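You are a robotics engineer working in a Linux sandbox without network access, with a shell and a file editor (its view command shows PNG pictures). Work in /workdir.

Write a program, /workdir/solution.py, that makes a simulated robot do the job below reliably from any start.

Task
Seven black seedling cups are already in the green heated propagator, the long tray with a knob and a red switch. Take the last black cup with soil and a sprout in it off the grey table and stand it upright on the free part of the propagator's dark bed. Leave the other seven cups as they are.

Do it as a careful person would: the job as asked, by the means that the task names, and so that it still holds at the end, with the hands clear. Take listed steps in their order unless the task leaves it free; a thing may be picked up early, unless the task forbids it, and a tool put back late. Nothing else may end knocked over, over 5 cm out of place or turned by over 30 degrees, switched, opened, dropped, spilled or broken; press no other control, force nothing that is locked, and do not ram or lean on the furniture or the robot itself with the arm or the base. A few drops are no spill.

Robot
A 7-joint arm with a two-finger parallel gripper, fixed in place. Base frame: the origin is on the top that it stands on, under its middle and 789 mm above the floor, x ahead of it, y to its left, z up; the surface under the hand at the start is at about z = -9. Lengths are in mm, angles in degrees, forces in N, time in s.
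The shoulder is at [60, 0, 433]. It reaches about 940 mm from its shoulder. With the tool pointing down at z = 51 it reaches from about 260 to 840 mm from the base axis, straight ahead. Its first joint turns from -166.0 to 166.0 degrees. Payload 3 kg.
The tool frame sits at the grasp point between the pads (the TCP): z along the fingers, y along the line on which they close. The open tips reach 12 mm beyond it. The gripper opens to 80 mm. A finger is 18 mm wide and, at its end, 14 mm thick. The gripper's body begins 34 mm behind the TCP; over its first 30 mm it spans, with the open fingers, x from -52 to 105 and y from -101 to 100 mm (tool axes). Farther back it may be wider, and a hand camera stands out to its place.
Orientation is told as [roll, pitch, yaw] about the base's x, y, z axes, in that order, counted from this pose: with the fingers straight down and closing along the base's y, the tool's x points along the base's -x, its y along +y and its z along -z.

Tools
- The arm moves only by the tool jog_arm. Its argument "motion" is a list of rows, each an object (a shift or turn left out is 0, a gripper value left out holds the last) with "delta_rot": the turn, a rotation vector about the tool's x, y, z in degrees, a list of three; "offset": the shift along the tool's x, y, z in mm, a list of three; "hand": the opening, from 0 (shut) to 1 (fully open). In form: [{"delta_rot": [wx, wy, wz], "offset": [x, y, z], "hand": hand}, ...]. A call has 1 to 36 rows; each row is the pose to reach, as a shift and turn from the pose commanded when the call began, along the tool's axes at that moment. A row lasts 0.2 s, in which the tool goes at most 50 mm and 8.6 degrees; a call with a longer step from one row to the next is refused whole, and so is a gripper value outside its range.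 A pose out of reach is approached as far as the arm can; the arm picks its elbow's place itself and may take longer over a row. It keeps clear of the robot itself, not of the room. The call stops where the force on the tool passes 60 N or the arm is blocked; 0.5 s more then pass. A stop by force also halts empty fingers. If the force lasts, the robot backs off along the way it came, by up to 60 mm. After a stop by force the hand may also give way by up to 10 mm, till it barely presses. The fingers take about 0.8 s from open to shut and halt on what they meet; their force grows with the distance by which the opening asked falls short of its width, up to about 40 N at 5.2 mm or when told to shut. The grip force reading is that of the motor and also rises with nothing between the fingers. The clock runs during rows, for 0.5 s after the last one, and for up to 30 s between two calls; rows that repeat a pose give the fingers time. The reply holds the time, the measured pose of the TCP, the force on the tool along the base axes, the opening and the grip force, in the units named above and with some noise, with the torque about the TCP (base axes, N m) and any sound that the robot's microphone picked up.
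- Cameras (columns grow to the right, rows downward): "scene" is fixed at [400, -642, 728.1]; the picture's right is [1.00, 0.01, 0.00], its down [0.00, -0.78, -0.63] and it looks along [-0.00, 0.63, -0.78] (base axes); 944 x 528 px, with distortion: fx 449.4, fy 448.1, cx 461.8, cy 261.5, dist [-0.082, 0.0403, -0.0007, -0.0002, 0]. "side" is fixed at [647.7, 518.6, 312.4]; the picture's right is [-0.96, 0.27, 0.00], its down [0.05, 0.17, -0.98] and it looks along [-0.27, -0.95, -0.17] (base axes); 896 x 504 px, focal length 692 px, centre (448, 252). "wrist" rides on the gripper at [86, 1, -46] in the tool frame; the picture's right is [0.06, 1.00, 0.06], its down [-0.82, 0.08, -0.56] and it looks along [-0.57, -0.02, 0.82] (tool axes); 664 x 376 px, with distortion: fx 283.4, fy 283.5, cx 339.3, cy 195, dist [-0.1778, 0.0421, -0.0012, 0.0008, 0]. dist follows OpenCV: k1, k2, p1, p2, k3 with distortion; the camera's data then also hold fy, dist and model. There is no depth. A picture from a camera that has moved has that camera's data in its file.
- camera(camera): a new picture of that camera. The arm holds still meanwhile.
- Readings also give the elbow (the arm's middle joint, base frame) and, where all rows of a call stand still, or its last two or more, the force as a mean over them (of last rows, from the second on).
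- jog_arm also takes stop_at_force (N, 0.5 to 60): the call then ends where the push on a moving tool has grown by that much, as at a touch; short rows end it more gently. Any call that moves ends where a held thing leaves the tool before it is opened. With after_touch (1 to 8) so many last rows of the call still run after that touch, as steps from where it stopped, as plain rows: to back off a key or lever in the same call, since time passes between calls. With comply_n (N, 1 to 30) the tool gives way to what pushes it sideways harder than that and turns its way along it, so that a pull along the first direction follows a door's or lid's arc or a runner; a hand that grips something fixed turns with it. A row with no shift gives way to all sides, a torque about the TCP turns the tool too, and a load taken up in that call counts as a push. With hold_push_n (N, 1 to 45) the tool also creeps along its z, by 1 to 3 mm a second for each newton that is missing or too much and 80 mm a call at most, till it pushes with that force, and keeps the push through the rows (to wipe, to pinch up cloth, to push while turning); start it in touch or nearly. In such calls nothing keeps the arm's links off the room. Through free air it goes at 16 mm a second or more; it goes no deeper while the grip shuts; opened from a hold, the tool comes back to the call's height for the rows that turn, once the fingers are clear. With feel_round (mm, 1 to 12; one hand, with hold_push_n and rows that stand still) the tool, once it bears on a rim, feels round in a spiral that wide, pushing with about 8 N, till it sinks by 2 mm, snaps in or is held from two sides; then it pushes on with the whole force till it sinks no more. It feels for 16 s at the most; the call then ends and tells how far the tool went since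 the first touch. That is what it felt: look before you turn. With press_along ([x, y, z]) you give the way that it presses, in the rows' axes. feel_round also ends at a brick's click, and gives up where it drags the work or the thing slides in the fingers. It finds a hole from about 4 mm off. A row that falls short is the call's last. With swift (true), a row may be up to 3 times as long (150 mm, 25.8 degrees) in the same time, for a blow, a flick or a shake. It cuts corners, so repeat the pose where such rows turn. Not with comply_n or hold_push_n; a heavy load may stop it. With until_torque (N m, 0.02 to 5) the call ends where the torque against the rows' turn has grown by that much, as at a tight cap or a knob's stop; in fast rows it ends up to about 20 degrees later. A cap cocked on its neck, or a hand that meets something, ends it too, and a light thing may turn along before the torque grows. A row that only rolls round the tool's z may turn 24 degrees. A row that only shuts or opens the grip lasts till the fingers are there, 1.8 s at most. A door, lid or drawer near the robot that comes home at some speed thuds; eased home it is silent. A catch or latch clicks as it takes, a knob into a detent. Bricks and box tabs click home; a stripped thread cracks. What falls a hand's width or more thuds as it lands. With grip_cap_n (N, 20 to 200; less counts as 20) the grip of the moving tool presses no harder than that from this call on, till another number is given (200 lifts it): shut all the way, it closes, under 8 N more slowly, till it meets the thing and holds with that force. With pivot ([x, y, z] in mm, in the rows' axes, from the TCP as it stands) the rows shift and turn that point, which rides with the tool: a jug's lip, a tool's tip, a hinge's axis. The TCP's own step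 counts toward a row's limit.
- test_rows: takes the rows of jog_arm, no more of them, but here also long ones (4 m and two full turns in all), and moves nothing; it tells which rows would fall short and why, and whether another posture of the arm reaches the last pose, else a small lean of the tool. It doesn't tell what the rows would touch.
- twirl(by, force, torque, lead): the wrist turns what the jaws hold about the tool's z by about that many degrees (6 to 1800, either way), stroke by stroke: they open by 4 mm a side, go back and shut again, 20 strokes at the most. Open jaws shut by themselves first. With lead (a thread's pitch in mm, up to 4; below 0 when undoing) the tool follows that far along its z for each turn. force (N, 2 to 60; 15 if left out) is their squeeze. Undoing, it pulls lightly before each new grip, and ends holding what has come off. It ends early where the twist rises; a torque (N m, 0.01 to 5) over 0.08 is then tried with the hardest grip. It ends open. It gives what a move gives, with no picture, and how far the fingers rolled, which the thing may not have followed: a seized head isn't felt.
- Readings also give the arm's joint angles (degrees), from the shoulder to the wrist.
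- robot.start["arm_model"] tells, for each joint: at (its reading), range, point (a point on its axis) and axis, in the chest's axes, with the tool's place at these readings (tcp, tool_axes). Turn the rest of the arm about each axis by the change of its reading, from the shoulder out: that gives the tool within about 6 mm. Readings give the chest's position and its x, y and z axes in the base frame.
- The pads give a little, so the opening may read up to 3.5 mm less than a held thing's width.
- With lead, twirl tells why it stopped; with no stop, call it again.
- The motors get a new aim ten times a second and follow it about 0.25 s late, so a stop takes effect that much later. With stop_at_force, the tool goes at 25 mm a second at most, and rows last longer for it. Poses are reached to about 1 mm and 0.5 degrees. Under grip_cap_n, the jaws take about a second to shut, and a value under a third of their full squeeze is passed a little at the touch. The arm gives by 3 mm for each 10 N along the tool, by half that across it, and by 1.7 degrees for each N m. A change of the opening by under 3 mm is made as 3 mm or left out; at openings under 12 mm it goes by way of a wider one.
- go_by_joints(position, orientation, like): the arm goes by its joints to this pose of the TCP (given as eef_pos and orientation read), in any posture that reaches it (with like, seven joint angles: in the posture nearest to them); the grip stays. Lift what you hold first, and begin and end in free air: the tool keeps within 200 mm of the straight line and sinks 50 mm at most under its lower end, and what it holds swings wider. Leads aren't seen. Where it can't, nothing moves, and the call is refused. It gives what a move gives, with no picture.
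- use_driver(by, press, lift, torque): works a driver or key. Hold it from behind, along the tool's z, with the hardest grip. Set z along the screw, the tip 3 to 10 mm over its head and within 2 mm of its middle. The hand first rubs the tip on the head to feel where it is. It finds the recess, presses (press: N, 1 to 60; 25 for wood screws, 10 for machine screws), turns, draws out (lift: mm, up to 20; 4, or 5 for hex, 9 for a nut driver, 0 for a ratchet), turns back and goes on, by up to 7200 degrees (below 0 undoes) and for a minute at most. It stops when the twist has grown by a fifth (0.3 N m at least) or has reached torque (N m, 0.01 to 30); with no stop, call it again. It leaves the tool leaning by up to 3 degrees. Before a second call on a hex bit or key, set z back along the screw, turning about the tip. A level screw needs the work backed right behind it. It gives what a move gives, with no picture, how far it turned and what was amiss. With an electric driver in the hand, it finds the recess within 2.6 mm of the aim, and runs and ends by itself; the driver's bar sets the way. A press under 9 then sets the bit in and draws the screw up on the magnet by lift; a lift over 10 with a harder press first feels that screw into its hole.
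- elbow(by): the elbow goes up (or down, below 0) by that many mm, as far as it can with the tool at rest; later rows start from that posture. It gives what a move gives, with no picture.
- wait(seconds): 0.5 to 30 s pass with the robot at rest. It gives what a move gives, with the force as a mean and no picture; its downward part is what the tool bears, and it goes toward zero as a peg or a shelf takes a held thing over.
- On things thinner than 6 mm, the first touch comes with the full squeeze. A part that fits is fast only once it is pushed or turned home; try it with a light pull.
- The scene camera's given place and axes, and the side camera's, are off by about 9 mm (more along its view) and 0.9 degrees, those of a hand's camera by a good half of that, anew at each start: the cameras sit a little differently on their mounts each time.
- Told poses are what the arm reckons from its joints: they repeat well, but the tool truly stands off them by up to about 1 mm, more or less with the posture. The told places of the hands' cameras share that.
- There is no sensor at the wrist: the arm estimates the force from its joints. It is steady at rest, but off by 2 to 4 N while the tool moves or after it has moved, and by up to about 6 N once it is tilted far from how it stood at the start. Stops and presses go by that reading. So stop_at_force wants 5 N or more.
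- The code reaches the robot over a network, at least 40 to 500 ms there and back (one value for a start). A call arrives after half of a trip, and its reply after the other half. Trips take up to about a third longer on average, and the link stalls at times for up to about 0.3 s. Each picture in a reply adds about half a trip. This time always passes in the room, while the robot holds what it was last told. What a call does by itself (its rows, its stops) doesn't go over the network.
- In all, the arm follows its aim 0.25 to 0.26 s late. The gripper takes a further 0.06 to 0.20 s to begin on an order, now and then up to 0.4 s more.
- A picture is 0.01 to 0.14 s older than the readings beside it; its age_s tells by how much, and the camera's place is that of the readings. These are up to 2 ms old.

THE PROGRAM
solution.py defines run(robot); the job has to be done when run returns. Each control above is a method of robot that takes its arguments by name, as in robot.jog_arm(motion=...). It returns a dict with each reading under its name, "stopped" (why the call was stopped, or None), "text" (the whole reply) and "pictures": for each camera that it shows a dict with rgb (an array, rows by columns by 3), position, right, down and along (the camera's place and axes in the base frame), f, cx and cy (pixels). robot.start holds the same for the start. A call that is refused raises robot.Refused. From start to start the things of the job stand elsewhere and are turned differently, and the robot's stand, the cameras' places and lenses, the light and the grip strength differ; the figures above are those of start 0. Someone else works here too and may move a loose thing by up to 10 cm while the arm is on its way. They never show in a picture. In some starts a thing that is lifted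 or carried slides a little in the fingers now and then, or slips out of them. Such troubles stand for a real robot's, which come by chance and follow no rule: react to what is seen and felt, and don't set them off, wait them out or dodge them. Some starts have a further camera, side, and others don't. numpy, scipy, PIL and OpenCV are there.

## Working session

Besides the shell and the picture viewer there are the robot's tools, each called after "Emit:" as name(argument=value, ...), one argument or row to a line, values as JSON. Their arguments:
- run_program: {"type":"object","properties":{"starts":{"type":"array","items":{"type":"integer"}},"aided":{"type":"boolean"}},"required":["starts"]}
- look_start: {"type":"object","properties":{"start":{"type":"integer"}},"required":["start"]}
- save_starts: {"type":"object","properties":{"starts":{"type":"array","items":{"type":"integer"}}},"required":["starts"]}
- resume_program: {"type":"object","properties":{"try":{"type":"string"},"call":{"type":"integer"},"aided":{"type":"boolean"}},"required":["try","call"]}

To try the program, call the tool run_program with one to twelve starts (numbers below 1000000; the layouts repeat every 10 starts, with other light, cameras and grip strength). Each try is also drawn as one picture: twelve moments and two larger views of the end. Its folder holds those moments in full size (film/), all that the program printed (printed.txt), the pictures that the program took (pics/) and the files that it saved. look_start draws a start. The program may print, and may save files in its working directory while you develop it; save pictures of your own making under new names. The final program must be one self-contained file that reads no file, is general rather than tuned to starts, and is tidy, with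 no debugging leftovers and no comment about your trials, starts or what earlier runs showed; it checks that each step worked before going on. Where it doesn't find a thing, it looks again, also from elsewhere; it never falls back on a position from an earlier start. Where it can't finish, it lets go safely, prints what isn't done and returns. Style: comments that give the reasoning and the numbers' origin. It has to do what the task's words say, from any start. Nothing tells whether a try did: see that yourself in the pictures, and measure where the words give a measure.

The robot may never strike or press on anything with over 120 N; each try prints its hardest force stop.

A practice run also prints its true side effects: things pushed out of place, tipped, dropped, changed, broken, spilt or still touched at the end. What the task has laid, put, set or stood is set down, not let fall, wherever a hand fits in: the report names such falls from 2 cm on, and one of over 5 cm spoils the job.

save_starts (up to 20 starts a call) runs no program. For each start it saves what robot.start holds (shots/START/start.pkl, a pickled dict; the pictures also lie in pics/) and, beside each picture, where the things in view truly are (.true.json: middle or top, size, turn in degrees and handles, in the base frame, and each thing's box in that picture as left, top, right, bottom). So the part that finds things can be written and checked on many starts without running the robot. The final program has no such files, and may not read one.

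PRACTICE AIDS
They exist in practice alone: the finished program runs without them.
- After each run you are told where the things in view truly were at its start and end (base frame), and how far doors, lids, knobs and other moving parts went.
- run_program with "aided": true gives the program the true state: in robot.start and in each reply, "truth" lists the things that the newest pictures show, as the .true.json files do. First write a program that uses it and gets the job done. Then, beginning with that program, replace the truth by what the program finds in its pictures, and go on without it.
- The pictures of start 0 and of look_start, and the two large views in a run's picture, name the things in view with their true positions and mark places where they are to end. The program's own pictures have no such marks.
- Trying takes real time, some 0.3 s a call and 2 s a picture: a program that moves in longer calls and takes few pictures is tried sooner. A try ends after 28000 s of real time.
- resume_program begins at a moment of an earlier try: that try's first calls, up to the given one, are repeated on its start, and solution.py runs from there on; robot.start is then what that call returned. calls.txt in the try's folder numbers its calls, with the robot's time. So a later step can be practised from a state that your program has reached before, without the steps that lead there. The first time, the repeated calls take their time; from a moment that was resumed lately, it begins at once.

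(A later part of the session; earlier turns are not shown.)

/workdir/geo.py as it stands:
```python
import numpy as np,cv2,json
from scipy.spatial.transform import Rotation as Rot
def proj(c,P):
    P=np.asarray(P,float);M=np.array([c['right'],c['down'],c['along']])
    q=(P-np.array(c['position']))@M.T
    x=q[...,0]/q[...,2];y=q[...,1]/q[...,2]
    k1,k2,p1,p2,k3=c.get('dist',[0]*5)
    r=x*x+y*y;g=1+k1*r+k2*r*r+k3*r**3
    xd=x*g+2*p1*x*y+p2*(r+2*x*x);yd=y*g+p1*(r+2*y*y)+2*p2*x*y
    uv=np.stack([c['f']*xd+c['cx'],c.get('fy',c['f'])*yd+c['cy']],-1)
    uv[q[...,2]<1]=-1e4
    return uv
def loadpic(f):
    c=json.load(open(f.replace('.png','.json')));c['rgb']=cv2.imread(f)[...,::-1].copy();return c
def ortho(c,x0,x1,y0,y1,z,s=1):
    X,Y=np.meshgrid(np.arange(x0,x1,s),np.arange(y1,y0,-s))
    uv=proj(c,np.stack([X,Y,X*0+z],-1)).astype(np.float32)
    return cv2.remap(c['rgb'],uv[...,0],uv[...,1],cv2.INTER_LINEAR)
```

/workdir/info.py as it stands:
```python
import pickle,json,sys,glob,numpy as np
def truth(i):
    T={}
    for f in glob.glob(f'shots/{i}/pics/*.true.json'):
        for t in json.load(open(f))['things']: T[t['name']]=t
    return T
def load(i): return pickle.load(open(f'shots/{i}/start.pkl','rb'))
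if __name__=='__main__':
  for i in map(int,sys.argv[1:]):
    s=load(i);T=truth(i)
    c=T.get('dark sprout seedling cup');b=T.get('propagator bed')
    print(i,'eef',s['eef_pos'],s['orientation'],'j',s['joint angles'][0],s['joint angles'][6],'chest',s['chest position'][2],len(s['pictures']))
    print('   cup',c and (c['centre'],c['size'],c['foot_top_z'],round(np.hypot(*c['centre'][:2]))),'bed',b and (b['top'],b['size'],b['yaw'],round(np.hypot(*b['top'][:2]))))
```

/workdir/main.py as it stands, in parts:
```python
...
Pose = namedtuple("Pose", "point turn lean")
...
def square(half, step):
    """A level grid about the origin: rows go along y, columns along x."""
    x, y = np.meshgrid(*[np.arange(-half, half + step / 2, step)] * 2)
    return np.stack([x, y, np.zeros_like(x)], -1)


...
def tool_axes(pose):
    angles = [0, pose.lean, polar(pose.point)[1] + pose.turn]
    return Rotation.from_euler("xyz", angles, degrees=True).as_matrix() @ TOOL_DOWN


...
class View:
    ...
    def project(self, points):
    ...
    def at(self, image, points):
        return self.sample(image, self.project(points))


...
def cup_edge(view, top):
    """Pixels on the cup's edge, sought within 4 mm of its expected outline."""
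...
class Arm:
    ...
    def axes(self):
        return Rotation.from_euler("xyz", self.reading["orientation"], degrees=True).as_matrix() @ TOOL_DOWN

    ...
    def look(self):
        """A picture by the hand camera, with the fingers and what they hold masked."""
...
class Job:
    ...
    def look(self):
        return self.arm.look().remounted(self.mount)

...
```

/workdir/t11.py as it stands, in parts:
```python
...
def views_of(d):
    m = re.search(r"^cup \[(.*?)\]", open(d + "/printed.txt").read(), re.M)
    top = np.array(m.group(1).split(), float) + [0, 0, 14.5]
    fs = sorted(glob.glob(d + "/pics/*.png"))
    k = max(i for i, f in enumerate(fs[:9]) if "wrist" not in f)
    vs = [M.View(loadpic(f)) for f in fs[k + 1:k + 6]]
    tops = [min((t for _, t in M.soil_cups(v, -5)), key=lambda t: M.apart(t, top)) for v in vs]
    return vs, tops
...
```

Emit:
run_program(
  starts=[150,151,152,153,154,157,158,159],
  aided=true,
)

```text
start 150: the program ran to its end; ended at 183 s after 99 calls; force stops 0; side effects: none; picture: runs/029_start150/film.png
truly, at the start (base frame, mm): dark sprout seedling cup middle [19.0, -311.0, 5.0], turned -16.0 degrees; propagator bed top [605.0, -358.0, 13.0], turned 175.0 degrees; propagator switch middle [413.0, -266.0, 44.0], turned to -12.0 degrees (shut -12.0, open 12.0); thermostat dial middle [407.0, -328.0, 48.0], turned to 0.0 degrees (shut 0.0, open 270.0); propagator pointer middle [400.0, -409.0, 40.0], turned to 0.0 degrees (shut -125.0, open 125.0); heated propagator middle [566.0, -355.0, 18.0], turned 175.0 degrees; seedling cup middle [615.0, -359.0, 27.0], turned 175.0 degrees; seedling cup middle [575.0, -411.0, 27.0], turned 175.0 degrees; seedling cup middle [650.0, -307.0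, 27.0], turned 175.0 degrees; seedling cup middle [640.0, -416.0, 27.0], turned 175.0 degrees; seedling cup middle [680.0, -365.0, 27.0], turned 175.0 degrees; seedling cup middle [715.0, -313.0, 27.0], turned 175.0 degrees; seedling cup middle [705.0, -422.0, 27.0], turned 175.0 degrees; desk fan vanes middle [429.0, -676.0, 182.0], turned to 0.0 degrees (shut 0.0, open 180.0)
truly, at the end (base frame, mm): dark sprout seedling cup middle [530.0, -337.0, 27.0], turned 49.0 degrees; propagator bed top [605.0, -358.0, 13.0], turned 175.0 degrees; thermostat dial middle [407.0, -328.0, 48.0], turned to 0.0 degrees (shut 0.0, open 270.0); propagator switch middle [413.0, -266.0, 44.0], turned to -12.0 degrees (shut -12.0, open 12.0); heated propagator middle [566.0, -355.0, 18.0], turned 175.0 degrees; seedling cup middle [615.0, -359.0, 27.0], turned 175.0 degrees; seedling cup middle [575.0, -411.0, 27.0], turned 175.0 degrees; seedling cup middle [650.0, -307.0, 27.0], turned 175.0 degrees; seedling cup middle [640.0, -416.0, 27.0], turned 175.0 degrees; seedling cup middle [680.0, -365.0, 27.0], turned 175.0 degrees; seedling cup middle [715.0, -313.0, 27.0], turned 175.0 degrees; seedling cup middle [705.0, -422.0, 27.0], turned 175.0 degrees; desk fan vanes middle [429.0, -676.0, 182.0], turned to 0.0 degrees (shut 0.0, open 180.0); grow lamp switch middle [907.0, -490.0, 277.0], turned to -12.0 degrees (shut -12.0, open 12.0)
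truly, parts that move: propagator switch turns from -12 (shut) to 12 (open) degrees: -12 at the start, -12 to -12 on the way, -12 at the end; thermostat dial turns from 0 (shut) to 270 (open) degrees: 0 at the start, 0 to 0 on the way, 0 at the end; propagator pointer turns from -125 (shut) to 125 (open) degrees: 0 at the start, 0 to 0 on the way, 0 at the end; desk fan vanes turns from 0 (shut) to 180 (open) degrees: 0 at the start, 0 to 0 on the way, 0 at the end; lettuce drawer slides from 0 (shut) to 83 (open) mm: 0 at the start, 0 to 0 on the way, 0 at the end; basil drawer slides from 0 (shut) to 83 (open) mm: 0 at the start, 0 to 0 on the way, 0 at the end; radish drawer slides from 0 (shut) to 83 (open) mm: 0 at the start, 0 to 0 on the way, 0 at the end; leek drawer slides from 0 (shut) to 83 (open) mm: 0 at the start, 0 to 0 on the way, 0 at the end
tri 0.65 0.9
cup [  19.6 -312.4    4.9] 1.001 0 0
centred 54 0.08 [-0.62  0.79]
grips (56.1, 13.2, False) [55.5 10.3  0. ] [56.1 14.2  0. ] 0.0
55.5 12.5 [-99.  38.   1. 148.  -3.  14.   2.]
down False 0.6 578 [ 78. -16.]
end 8 [[ 530. -336.   41.]]
The cup stands on the propagator's bed.

start 151: the program ran to its end; ended at 189 s after 108 calls; force stops 0; side effects: none; picture: runs/029_start151/film.png
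truly, at the start (base frame, mm): dark sprout seedling cup middle [308.0, 202.0, 11.0], turned -124.0 degrees; propagator bed top [99.0, -625.0, 19.0], turned 86.0 degrees; jar lid middle [264.0, -234.0, 91.0], turned -109.0 degrees; bean seed jar middle [264.0, -234.0, 46.0], turned -109.0 degrees; propagator switch middle [188.0, -431.0, 50.0], turned to -12.0 degrees (shut -12.0, open 12.0); thermostat dial middle [125.0, -426.0, 54.0], turned to 0.0 degrees (shut 0.0, open 270.0); seed packet middle [101.0, -164.0, 1.0], its own corners [[129.0, -222.0, -1.0], [163.0, -145.0, -1.0], [74.0, -109.0, 2.0], [34.0, -181.0, 2.0]], 100% lying open; lab beaker middle [297.0, 9.0, 44.0], turned 107.0 degrees; heated propagator middle [102.0, -585.0, 24.0], turned 86.0 degrees
truly, at the end (base frame, mm): dark sprout seedling cup middle [124.0, -540.0, 33.0], turned 65.0 degrees; propagator bed top [99.0, -625.0, 19.0], turned 86.0 degrees; thermostat dial middle [125.0, -426.0, 54.0], turned to 0.0 degrees (shut 0.0, open 270.0); propagator switch middle [188.0, -431.0, 50.0], turned to -12.0 degrees (shut -12.0, open 12.0); seedling cup middle [46.0, -596.0, 33.0], turned 86.0 degrees; heated propagator middle [102.0, -585.0, 24.0], turned 86.0 degrees; seedling cup middle [99.0, -635.0, 33.0], turned 86.0 degrees; seedling cup middle [42.0, -661.0, 33.0], turned 86.0 degrees; seedling cup middle [152.0, -669.0, 33.0], turned 86.0 degrees; desk fan vanes middle [-222.0, -455.0, 188.0], turned to 0.0 degrees (shut 0.0, open 180.0); seedling cup middle [94.0, -700.0, 33.0], turned 86.0 degrees; seedling cup middle [37.0, -726.0, 33.0], turned 86.0 degrees; seedling cup middle [147.0, -734.0, 33.0], turned 86.0 degrees; jar lid middle [264.0, -234.0, 91.0], turned -109.0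 degrees; desk fan speed dial middle [-213.0, -451.0, 44.0], turned to 0.0 degrees (shut 0.0, open 120.0); bean seed jar middle [264.0, -234.0, 46.0], turned -109.0 degrees
truly, parts that move: propagator switch turns from -12 (shut) to 12 (open) degrees: -12 at the start, -12 to -12 on the way, -12 at the end; thermostat dial turns from 0 (shut) to 270 (open) degrees: 0 at the start, 0 to 0 on the way, 0 at the end; desk fan vanes turns from 0 (shut) to 180 (open) degrees: 0 at the start, 0 to 0 on the way, 0 at the end; grow lamp switch turns from -12 (shut) to 12 (open) degrees: -12 at the start, -12 to -12 on the way, -12 at the end; cabbage drawer slides from 0 (shut) to 83 (open) mm: 0 at the start, 0 to 0 on the way, 0 at the end; desk fan speed dial turns from 0 (shut) to 120 (open) degrees: 0 at the start, 0 to 0 on the way, 0 at the end; radish drawer slides from 0 (shut) to 83 (open) mm: 0 at the start, 0 to 0 on the way, 0 at the end; kale drawer slides from 0 (shut) to 83 (open) mm: 0 at the start, 0 to 0 on the way, 0 at the end
tri 0.33 1.5
cup [307.3 201.8  11.2] 1.005 30 0
centred 33 0.25 [0.25 0.24]
grips (58.2, 17.3, False) [57.7 15.4  0. ] [58.2 17.3  0. ] 0.0
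58.0 16.1 [ 21.  39.  12. 144. -56.  24.  19.]
down False 0.6 541 [ 90. -18.]
end 8 [[ 125. -540.   48.]]
The cup stands on the propagator's bed.

start 152: the program ran to its end; ended at 205 s after 98 calls; force stops 0; side effects: none; picture: runs/029_start152/film.png
truly, at the start (base frame, mm): dark sprout seedling cup middle [306.0, 119.0, 12.0], turned 74.0 degrees; propagator bed top [780.0, 514.0, 20.0], turned -128.0 degrees; seed packet middle [519.0, 135.0, 2.0], its own corners [[528.0, 199.0, 0.0], [457.0, 154.0, 0.0], [510.0, 74.0, 3.0], [584.0, 111.0, 4.0]], 100% lying open; jar lid middle [705.0, 118.0, 92.0], turned 51.0 degrees; bean seed jar middle [705.0, 118.0, 47.0], turned 51.0 degrees; thermostat dial middle [647.0, 365.0, 55.0], turned to 0.0 degrees (shut 0.0, open 270.0); propagator switch middle [598.0, 404.0, 51.0], turned to -12.0 degrees (shut -12.0, open 12.0); damp paper towel middle [294.0, -163.0, -2.0], its own corners [[282.0, -85.0, -2.0], [215.0, -194.0, -1.0], [303.0, -244.0, -1.0], [372.0, -134.0, -2.0]], 100% lying open; damp paper round middle [620.0, -213.0, 2.0], its own corners [[616.0, -176.0, 2.0], [583.0, -218.0, 2.0], [625.0, -251.0, 2.0], [658.0, -209.0, 2.0]], 100% lying open; petri dish middle [620.0, -213.0, 5.0], turned -128.0 degrees; lettuce drawer middle [810.0, -144.0, 91.0], slid to 0.0 (shut 0.0, open 83.0)
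truly, at the end (base frame, mm): dark sprout seedling cup middle [716.0, 455.0, 34.0], turned -95.0 degrees; propagator bed top [780.0, 514.0, 20.0], turned -128.0 degrees; thermostat dial middle [647.0, 365.0, 55.0], turned to 0.0 degrees (shut 0.0, open 270.0); propagator switch middle [598.0, 404.0, 51.0], turned to -12.0 degrees (shut -12.0, open 12.0); heated propagator middle [756.0, 483.0, 25.0], turned -128.0 degrees; seedling cup middle [808.0, 460.0, 34.0], turned -128.0 degrees; seedling cup middle [787.0, 522.0, 34.0], turned -128.0 degrees; seedling cup middle [762.0, 580.0, 34.0], turned -128.0 degrees; seedling cup middle [848.0, 511.0, 34.0], turned -128.0 degrees; seedling cup middle [827.0, 573.0, 34.0], turned -128.0 degrees; jar lid middle [705.0, 118.0, 92.0], turned 51.0 degrees; seedling cup middle [802.0, 631.0, 34.0], turned -128.0 degrees; desk fan vanes middle [950.0, 193.0, 189.0], turned to 0.0 degrees (shut 0.0, open 180.0); seedling cup middle [889.0, 563.0, 34.0], turned -128.0 degrees; bean seed jar middle [705.0, 118.0, 47.0], turned 51.0 degrees
truly, parts that move: thermostat dial turns from 0 (shut) to 270 (open) degrees: 0 at the start, 0 to 0 on the way, 0 at the end; propagator switch turns from -12 (shut) to 12 (open) degrees: -12 at the start, -12 to -12 on the way, -12 at the end; lettuce drawer slides from 0 (shut) to 83 (open) mm: 0 at the start, 0 to 0 on the way, 0 at the end; desk fan vanes turns from 0 (shut) to 180 (open) degrees: 0 at the start, 0 to 0 on the way, 0 at the end; tweezer arm turns from 0 (shut) to 8 (open) degrees: -0 at the start, -0 to -0 on the way, -0 at the end; propagator pointer turns from -125 (shut) to 125 (open) degrees: 0 at the start, 0 to 0 on the way, 0 at the end; desk fan speed dial turns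 from 0 (shut) to 120 (open) degrees: 0 at the start, 0 to 0 on the way, 0 at the end; grow lamp switch turns from -12 (shut) to 12 (open) degrees: -12 at the start, -12 to -12 on the way, -12 at the end
tri 0.76 3.0
cup [306.3 119.   13.1] 0.979 0 0
centred 49 0.56 [-0.65  0.8 ]
grips (58.9, 14.8, False) [58.3 14.4  0. ] [58.9 16.8  0. ] 0.0
58.3 15.9 [ 21.  36.   2. 152.  -9.  16.   7.]
down False 0.0 798 [ 86. -14.]
end 8 [[716. 455.  50.]]
The cup stands on the propagator's bed.

start 153: the program ran to its end; ended at 175 s after 99 calls; force stops 0; side effects: none; picture: runs/029_start153/film.png
truly, at the start (base frame, mm): dark sprout seedling cup middle [391.0, 231.0, 9.0], turned -76.0 degrees; propagator bed top [810.0, 544.0, 17.0], turned -130.0 degrees; seed packet middle [537.0, 173.0, -1.0], its own corners [[548.0, 237.0, -3.0], [475.0, 194.0, -3.0], [526.0, 112.0, 0.0], [601.0, 147.0, 1.0]], 100% lying open; jar lid middle [755.0, 138.0, 89.0], turned -101.0 degrees; pen pot middle [481.0, 11.0, 42.0], turned -103.0 degrees; thermostat dial middle [672.0, 399.0, 52.0], turned to 0.0 degrees (shut 0.0, open 270.0); pea seed jar middle [755.0, 138.0, 44.0], turned -101.0 degrees; propagator switch middle [624.0, 439.0, 48.0], turned to -12.0 degrees (shut -12.0, open 12.0); lettuce tin lid middle [781.0, -104.0, 100.0], turned -136.0 degrees; lettuce drawer middle [788.0, -112.0, 88.0], slid to 0.0 (shut 0.0, open 83.0); radish drawer middle [858.0, -44.0, 88.0], slid to 0.0 (shut 0.0, open 83.0)
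truly, at the end (base frame, mm): dark sprout seedling cup middle [732.0, 483.0, 31.0], turned 108.0 degrees; propagator bed top [810.0, 544.0, 17.0], turned -130.0 degrees; thermostat dial middle [672.0, 399.0, 52.0], turned to 0.0 degrees (shut 0.0, open 270.0); propagator switch middle [624.0, 439.0, 48.0], turned to -12.0 degrees (shut -12.0, open 12.0); heated propagator middle [784.0, 514.0, 22.0], turned -130.0 degrees; seedling cup middle [836.0, 490.0, 31.0], turned -130.0 degrees; seedling cup middle [816.0, 552.0, 31.0], turned -130.0 degrees; seedling cup middle [794.0, 610.0, 31.0], turned -130.0 degrees; jar lid middle [755.0, 138.0, 89.0], turned -101.0 degrees; seedling cup middle [878.0, 539.0, 31.0], turned -130.0 degrees; desk fan vanes middle [970.0, 218.0, 186.0], turned to 0.0 degrees (shut 0.0, open 180.0); seedling cup middle [858.0, 602.0, 31.0], turned -130.0 degrees; jar lid middle [669.0, 747.0, 89.0], turned -179.0 degrees; seedling cup middle [835.0, 660.0, 31.0], turned -130.0 degrees; pea seed jar middle [755.0, 138.0, 44.0], turned -101.0 degrees; seedling cup middle [920.0, 589.0, 31.0], turned -130.0 degrees
truly, parts that move: thermostat dial turns from 0 (shut) to 270 (open) degrees: 0 at the start, 0 to 0 on the way, 0 at the end; propagator switch turns from -12 (shut) to 12 (open) degrees: -12 at the start, -12 to -12 on the way, -12 at the end; lettuce drawer slides from 0 (shut) to 83 (open) mm: 0 at the start, 0 to 0 on the way, 0 at the end; radish drawer slides from 0 (shut) to 83 (open) mm: 0 at the start, 0 to 0 on the way, 0 at the end; desk fan vanes turns from 0 (shut) to 180 (open) degrees: 0 at the start, 0 to 0 on the way, 0 at the end; propagator pointer turns from -125 (shut) to 125 (open) degrees: 0 at the start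, 0 to 0 on the way, 0 at the end
tri 0.46 1.6
cup [391.4 230.8   9.3] 0.991 0 0
centred 32 0.11 [-1.12 -0.14]
grips (57.0, 16.1, False) [56.4 12.1  0. ] [57.  16.1  0. ] 0.0
56.6 13.3 [ 29.  43.   5. 127.  -7.  38.   5.]
down False 2.3 830 [ 94. -20.]
end 8 [[732. 484.  46.]]
The cup stands on the propagator's bed.

start 154: the program ran to its end; ended at 210 s after 101 calls; force stops 0; side effects: none; picture: runs/029_start154/film.png
truly, at the start (base frame, mm): dark sprout seedling cup middle [97.0, -315.0, 12.0], turned -8.0 degrees; propagator bed top [196.0, 471.0, 20.0], turned -87.0 degrees; radish drawer middle [647.0, 94.0, 91.0], slid to 0.0 (shut 0.0, open 83.0); lettuce drawer middle [653.0, -3.0, 91.0], slid to 0.0 (shut 0.0, open 83.0); cabbage drawer middle [642.0, 192.0, 91.0], slid to 0.0 (shut 0.0, open 83.0); seed chest middle [651.0, 94.0, 66.0], turned -87.0 degrees; desk fan vanes middle [536.0, 341.0, 188.0], turned to 0.0 degrees (shut 0.0, open 180.0); leek drawer middle [647.0, 94.0, 26.0], slid to 0.0 (shut 0.0, open 83.0); basil drawer middle [653.0, -3.0, 26.0], slid to 0.0 (shut 0.0, open 83.0); kale drawer middle [642.0, 192.0, 26.0], slid to 0.0 (shut 0.0, open 83.0); desk fan speed dial middle [527.0, 336.0, 45.0], turned to 0.0 degrees (shut 0.0, open 120.0); pen pot middle [656.0, -141.0, 49.0], turned -134.0 degrees; seed packet middle [250.0, 14.0, 1.0], its own corners [[215.0, 67.0, -1.0], [191.0, -14.0, 0.0], [283.0, -39.0, 3.0], [315.0, 38.0, 3.0]], 100% lying open; desk fan middle [581.0, 368.0, 141.0], turned -59.0 degrees; damp paper round middle [556.0, -181.0, 2.0], its own corners [[528.0, -156.0, 2.0], [531.0, -209.0, 2.0], [584.0, -206.0, 2.0], [581.0, -153.0, 2.0]], 100% lying open; petri dish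 middle [556.0, -181.0, 5.0], turned -87.0 degrees
truly, at the end (base frame, mm): dark sprout seedling cup middle [187.0, 387.0, 34.0], turned 145.0 degrees; propagator bed top [196.0, 471.0, 20.0], turned -87.0 degrees; seedling cup middle [252.0, 449.0, 34.0], turned -87.0 degrees; seedling cup middle [195.0, 481.0, 34.0], turned -87.0 degrees; thermostat dial middle [194.0, 271.0, 55.0], turned to 0.0 degrees (shut 0.0, open 270.0); heated propagator middle [198.0, 431.0, 25.0], turned -87.0 degrees; seedling cup middle [139.0, 508.0, 34.0], turned -87.0 degrees; propagator switch middle [132.0, 267.0, 51.0], turned to -12.0 degrees (shut -12.0, open 12.0); seedling cup middle [249.0, 514.0, 34.0], turned -87.0 degrees; seedling cup middle [192.0, 546.0, 34.0], turned -87.0 degrees; seedling cup middle [135.0, 573.0, 34.0], turned -87.0 degrees; seedling cup middle [245.0, 579.0, 34.0], turned -87.0 degrees; desk fan vanes middle [536.0, 341.0, 188.0], turned to 0.0 degrees (shut 0.0, open 180.0); grow lamp switch middle [284.0, 789.0, 284.0], turned to -12.0 degrees (shut -12.0, open 12.0); heated propagator plug middle [113.0, 805.0, 168.0], turned 3.0 degrees; desk fan speed dial middle [527.0, 336.0, 45.0], turned to 0.0 degrees (shut 0.0, open 120.0)
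truly, parts that move: radish drawer slides from 0 (shut) to 83 (open) mm: 0 at the start, 0 to 0 on the way, 0 at the end; lettuce drawer slides from 0 (shut) to 83 (open) mm: 0 at the start, 0 to 0 on the way, 0 at the end; cabbage drawer slides from 0 (shut) to 83 (open) mm: 0 at the start, 0 to 0 on the way, 0 at the end; desk fan vanes turns from 0 (shut) to 180 (open) degrees: 0 at the start, 0 to 0 on the way, 0 at the end; leek drawer slides from 0 (shut) to 83 (open) mm: 0 at the start, 0 to 0 on the way, 0 at the end; basil drawer slides from 0 (shut) to 83 (open) mm: 0 at the start, 0 to 0 on the way, 0 at the end; kale drawer slides from 0 (shut) to 83 (open) mm: 0 at the start, 0 to 0 on the way, 0 at the end; desk fan speed dial turns from 0 (shut) to 120 (open) degrees: 0 at the start, 0 to 0 on the way, 0 at the end
tri 0.29 1.3
cup [  97.3 -315.    11.5] 0.997 0 0
centred 53 0.16 [-0.38  0.46]
grips (56.8, 16.0, False) [56.  13.4  0. ] [56.8 16.8  0. ] 0.0
56.0 15.9 [-86.  37.   2. 148.  -6.  15.   5.]
down False 0.5 407 [ 84. -14.]
end 8 [[188. 387.  48.]]
The cup stands on the propagator's bed.

start 157: the program ran to its end; ended at 167 s after 98 calls; force stops 0; side effects: none; picture: runs/029_start157/film.png
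truly, at the start (base frame, mm): dark sprout seedling cup middle [236.0, 357.0, 10.0], turned -60.0 degrees; propagator bed top [512.0, -345.0, 18.0], turned 133.0 degrees; thermostat dial middle [386.0, -190.0, 53.0], turned to 0.0 degrees (shut 0.0, open 270.0); propagator switch middle [432.0, -147.0, 49.0], turned to -12.0 degrees (shut -12.0, open 12.0); seedling cup middle [455.0, -364.0, 32.0], turned 133.0 degrees; heated propagator middle [485.0, -316.0, 23.0], turned 133.0 degrees; seedling cup middle [519.0, -352.0, 32.0], turned 133.0 degrees; seedling cup middle [499.0, -412.0, 32.0], turned 133.0 degrees; desk fan vanes middle [168.0, -461.0, 186.0], turned to 0.0 degrees (shut 0.0, open 180.0); seedling cup middle [580.0, -337.0, 32.0], turned 133.0 degrees; seedling cup middle [563.0, -400.0, 32.0], turned 133.0 degrees; seedling cup middle [543.0, -460.0, 32.0], turned 133.0 degrees; seedling cup middle [624.0, -385.0, 32.0], turned 133.0 degrees; jar lid middle [438.0, 31.0, 90.0], turned 121.0 degrees; desk fan speed dial middle [171.0, -452.0, 43.0], turned to 0.0 degrees (shut 0.0, open 120.0); desk fan middle [150.0, -511.0, 139.0], turned 161.0 degrees
truly, at the end (base frame, mm): dark sprout seedling cup middle [465.0, -260.0, 32.0], turned -156.0 degrees; propagator bed top [512.0, -345.0, 18.0], turned 133.0 degrees; thermostat dial middle [386.0, -190.0, 53.0], turned to 0.0 degrees (shut 0.0, open 270.0); propagator switch middle [432.0, -147.0, 49.0], turned to -12.0 degrees (shut -12.0, open 12.0); seedling cup middle [455.0, -364.0, 32.0], turned 133.0 degrees; heated propagator middle [485.0, -316.0, 23.0], turned 133.0 degrees; seedling cup middle [519.0, -352.0, 32.0], turned 133.0 degrees; seedling cup middle [499.0, -412.0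, 32.0], turned 133.0 degrees; seedling cup middle [580.0, -337.0, 32.0], turned 133.0 degrees; desk fan vanes middle [168.0, -461.0, 186.0], turned to 0.0 degrees (shut 0.0, open 180.0); seedling cup middle [563.0, -400.0, 32.0], turned 133.0 degrees; seedling cup middle [543.0, -460.0, 32.0], turned 133.0 degrees; seedling cup middle [624.0, -385.0, 32.0], turned 133.0 degrees; jar lid middle [438.0, 31.0, 90.0], turned 121.0 degrees; pea seed jar middle [438.0, 31.0, 45.0], turned 121.0 degrees; desk fan speed dial middle [171.0, -452.0, 43.0], turned to 0.0 degrees (shut 0.0, open 120.0)
truly, parts that move: thermostat dial turns from 0 (shut) to 270 (open) degrees: 0 at the start, 0 to 0 on the way, 0 at the end; propagator switch turns from -12 (shut) to 12 (open) degrees: -12 at the start, -12 to -12 on the way, -12 at the end; desk fan vanes turns from 0 (shut) to 180 (open) degrees: 0 at the start, 0 to 0 on the way, 0 at the end; desk fan speed dial turns from 0 (shut) to 120 (open) degrees: 0 at the start, 0 to 0 on the way, 0 at the end; grow lamp switch turns from -12 (shut) to 12 (open) degrees: -12 at the start, -12 to -12 on the way, -12 at the end; propagator pointer turns from -125 (shut) to 125 (open) degrees: 0 at the start, 0 to 0 on the way, 0 at the end
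tri 0.95 1.2
cup [236.3 356.9  10.2] 0.994 0 0
centred 52 0.38 [0.37 0.36]
grips (58.2, 17.3, False) [57.5 17.3  0. ] [58.2 19.   0. ] 0.0
58.0 18.0 [ 50.  42.  10. 133. -18.  26.  13.]
down False 0.0 483 [ 94. -22.]
end 8 [[ 465. -258.   47.]]
The cup stands on the propagator's bed.

start 158: the program ran to its end; ended at 169 s after 98 calls; force stops 0; side effects: none; picture: runs/029_start158/film.png
truly, at the start (base frame, mm): dark sprout seedling cup middle [298.0, 187.0, 6.0], turned 140.0 degrees; propagator bed top [836.0, 404.0, 14.0], turned -139.0 degrees
truly, at the end (base frame, mm): dark sprout seedling cup middle [760.0, 357.0, 28.0], turned -47.0 degrees; propagator bed top [836.0, 404.0, 14.0], turned -139.0 degrees; thermostat dial middle [678.0, 281.0, 49.0], turned to 0.0 degrees (shut 0.0, open 270.0); propagator switch middle [637.0, 329.0, 45.0], turned to -12.0 degrees (shut -12.0, open 12.0); heated propagator middle [807.0, 378.0, 19.0], turned -139.0 degrees; seedling cup middle [854.0, 346.0, 28.0], turned -139.0 degrees; seedling cup middle [844.0, 411.0, 28.0], turned -139.0 degrees; seedling cup middle [830.0, 472.0, 28.0], turned -139.0 degrees; seedling cup middle [903.0, 389.0, 28.0], turned -139.0 degrees; seedling cup middle [893.0, 453.0, 28.0], turned -139.0 degrees; desk fan vanes middle [945.0, 57.0, 183.0], turned to 0.0 degrees (shut 0.0, open 180.0); seedling cup middle [879.0, 515.0, 28.0], turned -139.0 degrees; seedling cup middle [952.0, 432.0, 28.0], turned -139.0 degrees
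truly, parts that move: thermostat dial turns from 0 (shut) to 270 (open) degrees: 0 at the start, 0 to 0 on the way, 0 at the end; propagator switch turns from -12 (shut) to 12 (open) degrees: -12 at the start, -12 to -12 on the way, -12 at the end; desk fan vanes turns from 0 (shut) to 180 (open) degrees: 0 at the start, 0 to 0 on the way, 0 at the end; desk fan speed dial turns from 0 (shut) to 120 (open) degrees: 0 at the start, 0 to 0 on the way, 0 at the end; tweezer arm turns from 0 (shut) to 8 (open) degrees: -0 at the start, -0 to -0 on the way, -0 at the end; propagator pointer turns from -125 (shut) to 125 (open) degrees: 0 at the start, 0 to 0 on the way, 0 at the end; grow lamp switch turns from -12 (shut) to 12 (open) degrees: -12 at the start, -12 to -12 on the way, -12 at the end
tri 0.45 1.9
cup [298.8 186.1   5.6] 0.995 0 0
centred 55 0.07 [-1.42  0.25]
grips (56.4, 11.9, False) [56.4  9.6  0. ] [56.7 12.   0. ] 0.0
56.4 10.0 [ 48.  39.  -6. 147.  18.  18. -13.]
down False -0.2 786 [ 88. -14.]
end 8 [[759. 356.  42.]]
The cup stands on the propagator's bed.

start 159: the program ran to its end; ended at 169 s after 98 calls; force stops 0; side effects: none; picture: runs/029_start159/film.png
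truly, at the start (base frame, mm): dark sprout seedling cup middle [477.0, 36.0, 8.0], turned -155.0 degrees; propagator bed top [831.0, 481.0, 16.0], turned -134.0 degrees; propagator switch middle [638.0, 389.0, 47.0], turned to -12.0 degrees (shut -12.0, open 12.0); seed packet middle [534.0, 129.0, -3.0], its own corners [[550.0, 191.0, -5.0], [474.0, 153.0, -4.0], [519.0, 69.0, -1.0], [596.0, 98.0, -1.0]], 100% lying open; thermostat dial middle [684.0, 345.0, 51.0], turned to 0.0 degrees (shut 0.0, open 270.0)
truly, at the end (base frame, mm): dark sprout seedling cup middle [759.0, 427.0, 30.0], turned 48.0 degrees; propagator bed top [831.0, 481.0, 16.0], turned -134.0 degrees; thermostat dial middle [684.0, 345.0, 51.0], turned to 0.0 degrees (shut 0.0, open 270.0); propagator switch middle [638.0, 389.0, 47.0], turned to -12.0 degrees (shut -12.0, open 12.0); heated propagator middle [803.0, 453.0, 21.0], turned -134.0 degrees; seedling cup middle [853.0, 425.0, 30.0], turned -134.0 degrees; seedling cup middle [838.0, 488.0, 30.0], turned -134.0 degrees; seedling cup middle [819.0, 548.0, 30.0], turned -134.0 degrees; seedling cup middle [898.0, 472.0, 30.0], turned -134.0 degrees; seedling cup middle [883.0, 535.0, 30.0], turned -134.0 degrees; desk fan vanes middle [969.0, 145.0, 184.0], turned to 0.0 degrees (shut 0.0, open 180.0); seedling cup middle [864.0, 595.0, 30.0], turned -134.0 degrees; seedling cup middle [943.0, 519.0, 30.0], turned -134.0 degrees; seed packet middle [534.0, 129.0, -3.0], its own corners [[550.0, 191.0, -5.0], [474.0, 153.0, -4.0], [519.0, 69.0, -1.0], [596.0, 98.0, -1.0]], 100% lying open
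truly, parts that move: propagator switch turns from -12 (shut) to 12 (open) degrees: -12 at the start, -12 to -12 on the way, -12 at the end; thermostat dial turns from 0 (shut) to 270 (open) degrees: 0 at the start, 0 to 0 on the way, 0 at the end; desk fan vanes turns from 0 (shut) to 180 (open) degrees: 0 at the start, 0 to 0 on the way, 0 at the end; lettuce drawer slides from 0 (shut) to 83 (open) mm: 0 at the start, 0 to 0 on the way, 0 at the end; radish drawer slides from 0 (shut) to 83 (open) mm: 0 at the start, 0 to 0 on the way, 0 at the end; basil drawer slides from 0 (shut) to 83 (open) mm: 0 at the start, 0 to 0 on the way, 0 at the end; leek drawer slides from 0 (shut) to 83 (open) mm: 0 at the start, 0 to 0 on the way, 0 at the end; cabbage drawer slides from 0 (shut) to 83 (open) mm: 0 at the start, 0 to 0 on the way, 0 at the end
tri 0.51 2.2
cup [476.7  36.3   7.6] 0.995 0 0
centred 27 0.08 [-1.54  0.51]
grips (58.6, 13.4, False) [58.3 12.8  0. ] [58.6 15.6  0. ] 0.0
58.6 13.6 [ 20.  45. -12. 124.  17.  40. -12.]
down False 1.8 821 [ 86. -14.]
end 8 [[758. 428.  44.]]
The cup stands on the propagator's bed.
```

```bash
cd /workdir && cp main.py solution.py && python3 t11.py '029*' && cat > t12.py <<'EOF'
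import glob, re, sys, io, contextlib, numpy as np, cv2
import main as M
from geo import loadpic
from t11 import views_of
tiles=[]
def tile(v, pic, top, half):
    im=(255*(pic["rgb"]/255.)**0.55).astype(np.uint8)
    c=v.project(top-[0,0,8]); s=150/half
    A=np.array([[s,0,150-s*c[0]],[0,s,150-s*c[1]]])
    im=cv2.warpAffine(im,A,(300,300))
    for p in M.cup_edge(v,top): cv2.circle(im,tuple((A@np.r_[p,1]).round().astype(int).tolist()),1,(255,0,0),-1)
    return im
for d in ("runs/029_start157","runs/029_start152"):
    vs,tops=views_of(d)
    fs=sorted(glob.glob(d+"/pics/*.png")); k=max(i for i,f in enumerate(fs[:9]) if "wrist" not in f)
    tiles.append(np.hstack([tile(v,loadpic(f),t,50*283/np.linalg.norm(t-v.position)) for v,t,f in zip(vs,tops,fs[k+1:])]))
row=[]
for d in ("runs/029_start159","runs/029_start153","runs/029_start158"):
    fs=sorted(glob.glob(d+"/pics/*.png"))
    row.append(cv2.resize((255*(loadpic(fs[-3])["rgb"]/255.)**0.55).astype(np.uint8),(500,283)))
tiles.append(np.hstack(row))
cv2.imwrite("m12.png",np.vstack(tiles)[...,::-1])
EOF
python3 t12.py
```

```text
029_start150 [  19.6 -312.4    4.9] 1.001 abs [0.27 0.92 0.32 0.16 0.28] signed [-0.2 -0.9  0.2  0.1  0.3]
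runs/029_start151 skip
029_start152 [306.3 119.   13.1] 0.979 abs [0.38 0.24 0.56 0.64 0.41] signed [-0.4  0.2  0.   0.6 -0.3]
029_start153 [391.4 230.8   9.3] 0.991 abs [0.55 0.17 0.21 0.28 0.36] signed [-0.4 -0.1  0.2  0.3 -0.1]
029_start154 [  97.3 -315.    11.5] 0.997 abs [0.21 0.47 0.23 0.18 0.12] signed [-0.1 -0.4  0.2  0.2  0.1]
029_start157 [236.3 356.9  10.2] 0.994 abs [0.24 0.21 0.61 0.34 0.44] signed [-0.2 -0.2 -0.   0.3  0.1]
029_start158 [298.8 186.1   5.6] 0.995 abs [0.51 0.2  0.2  0.17 0.36] signed [-0.5 -0.2  0.1  0.2  0.3]
029_start159 [476.7  36.3   7.6] 0.995 abs [0.33 0.24 0.3  0.35 0.39] signed [-0.3 -0.2  0.3  0.3 -0.2]
```

View /workdir/m12.png

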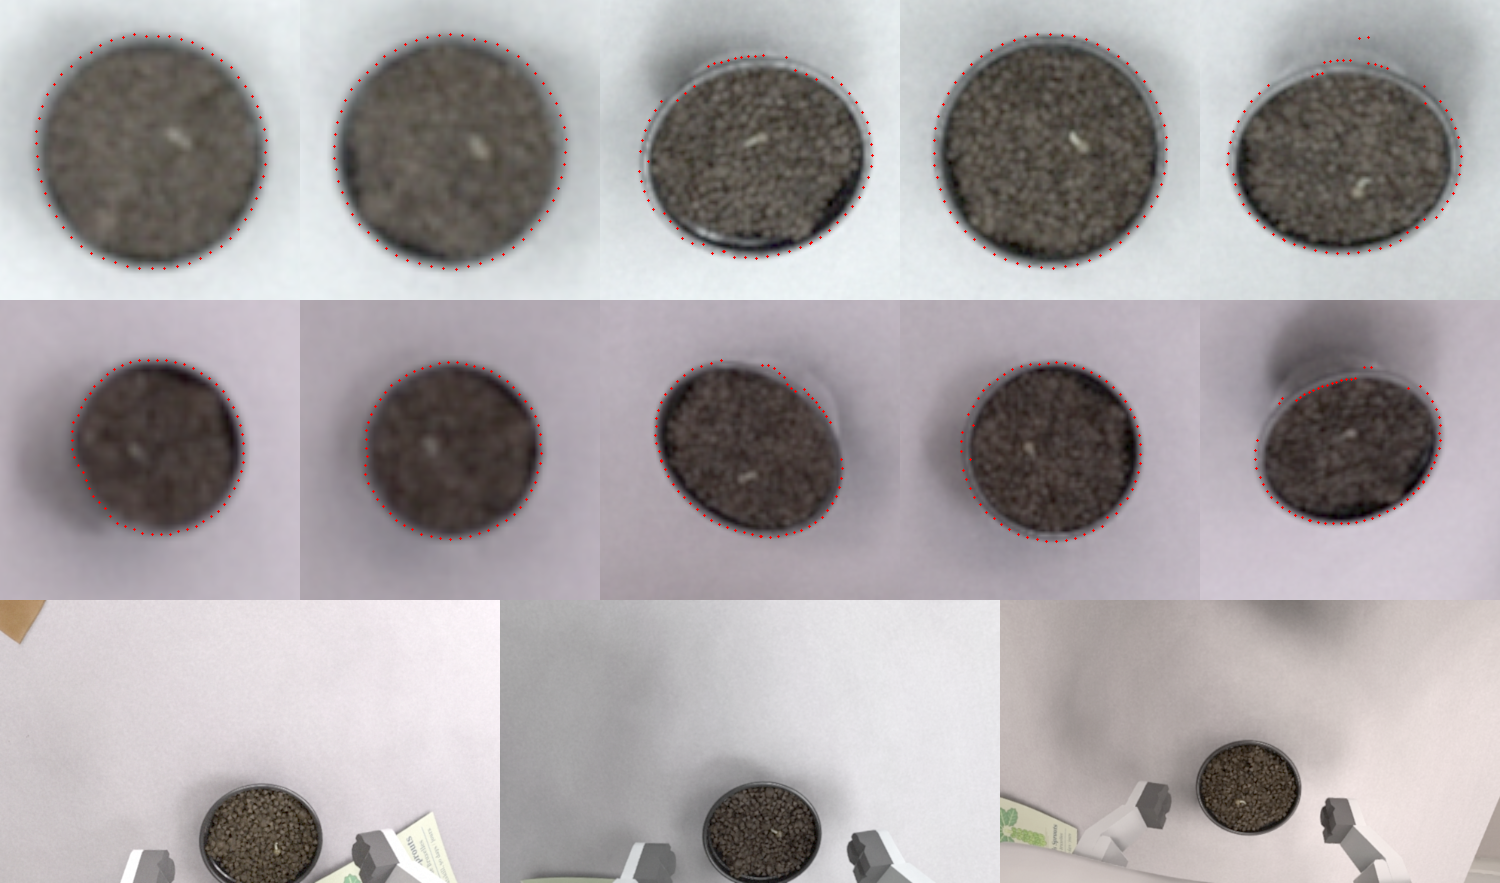

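```bash
cd /workdir && cat > t13.py <<'EOF'
import numpy as np, main as M
from info import load
class R: pass
res={}
for i in range(60):
    s=load(i); r=R(); r.start=s; r.camera=lambda camera: s
    a=M.Arm(r); v=a.look()
    for h in (32,36,40):
        for lean in (20,28):
            p=M.Pose(np.array([400,0,0.]),0,lean); A=M.tool_axes(p)
            w=M.copy.copy(v); w.position=p.point+A@a.eye; w.axes=v.axes@a.axes@A.T
            top=p.point-(h-6)*M.UP
            res.setdefault((h,lean),[]).append((len(M.cup_edge(w,top)), np.isfinite(w.at(w.brown,top-3*M.UP+M.square(13,1))).mean(), v.focal[0]))
for k,x in res.items():
    x=np.array(x); print(k,np.sort(x[:,0])[:12],x[:,1].min(),x[:,2].min(),x[:,2].max())
EOF
python3 t13.py
```

```text
(32, 20) [27. 29. 31. 34. 35. 35. 35. 37. 38. 38. 40. 41.] 0.9821673525377229 259.5 353.7
(32, 28) [23. 24. 26. 28. 28. 28. 29. 29. 30. 30. 30. 31.] 0.7942386831275721 259.5 353.7
(36, 20) [30. 32. 37. 40. 40. 40. 41. 41. 42. 42. 45. 46.] 1.0 259.5 353.7
(36, 28) [25. 25. 27. 29. 30. 31. 31. 31. 32. 32. 34. 34.] 0.8861454046639232 259.5 353.7
(40, 20) [33. 33. 40. 43. 43. 44. 44. 44. 47. 47. 50. 52.] 1.0 259.5 353.7
(40, 28) [27. 31. 31. 34. 35. 35. 36. 36. 36. 36. 37. 39.] 0.9753086419753086 259.5 353.7
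```

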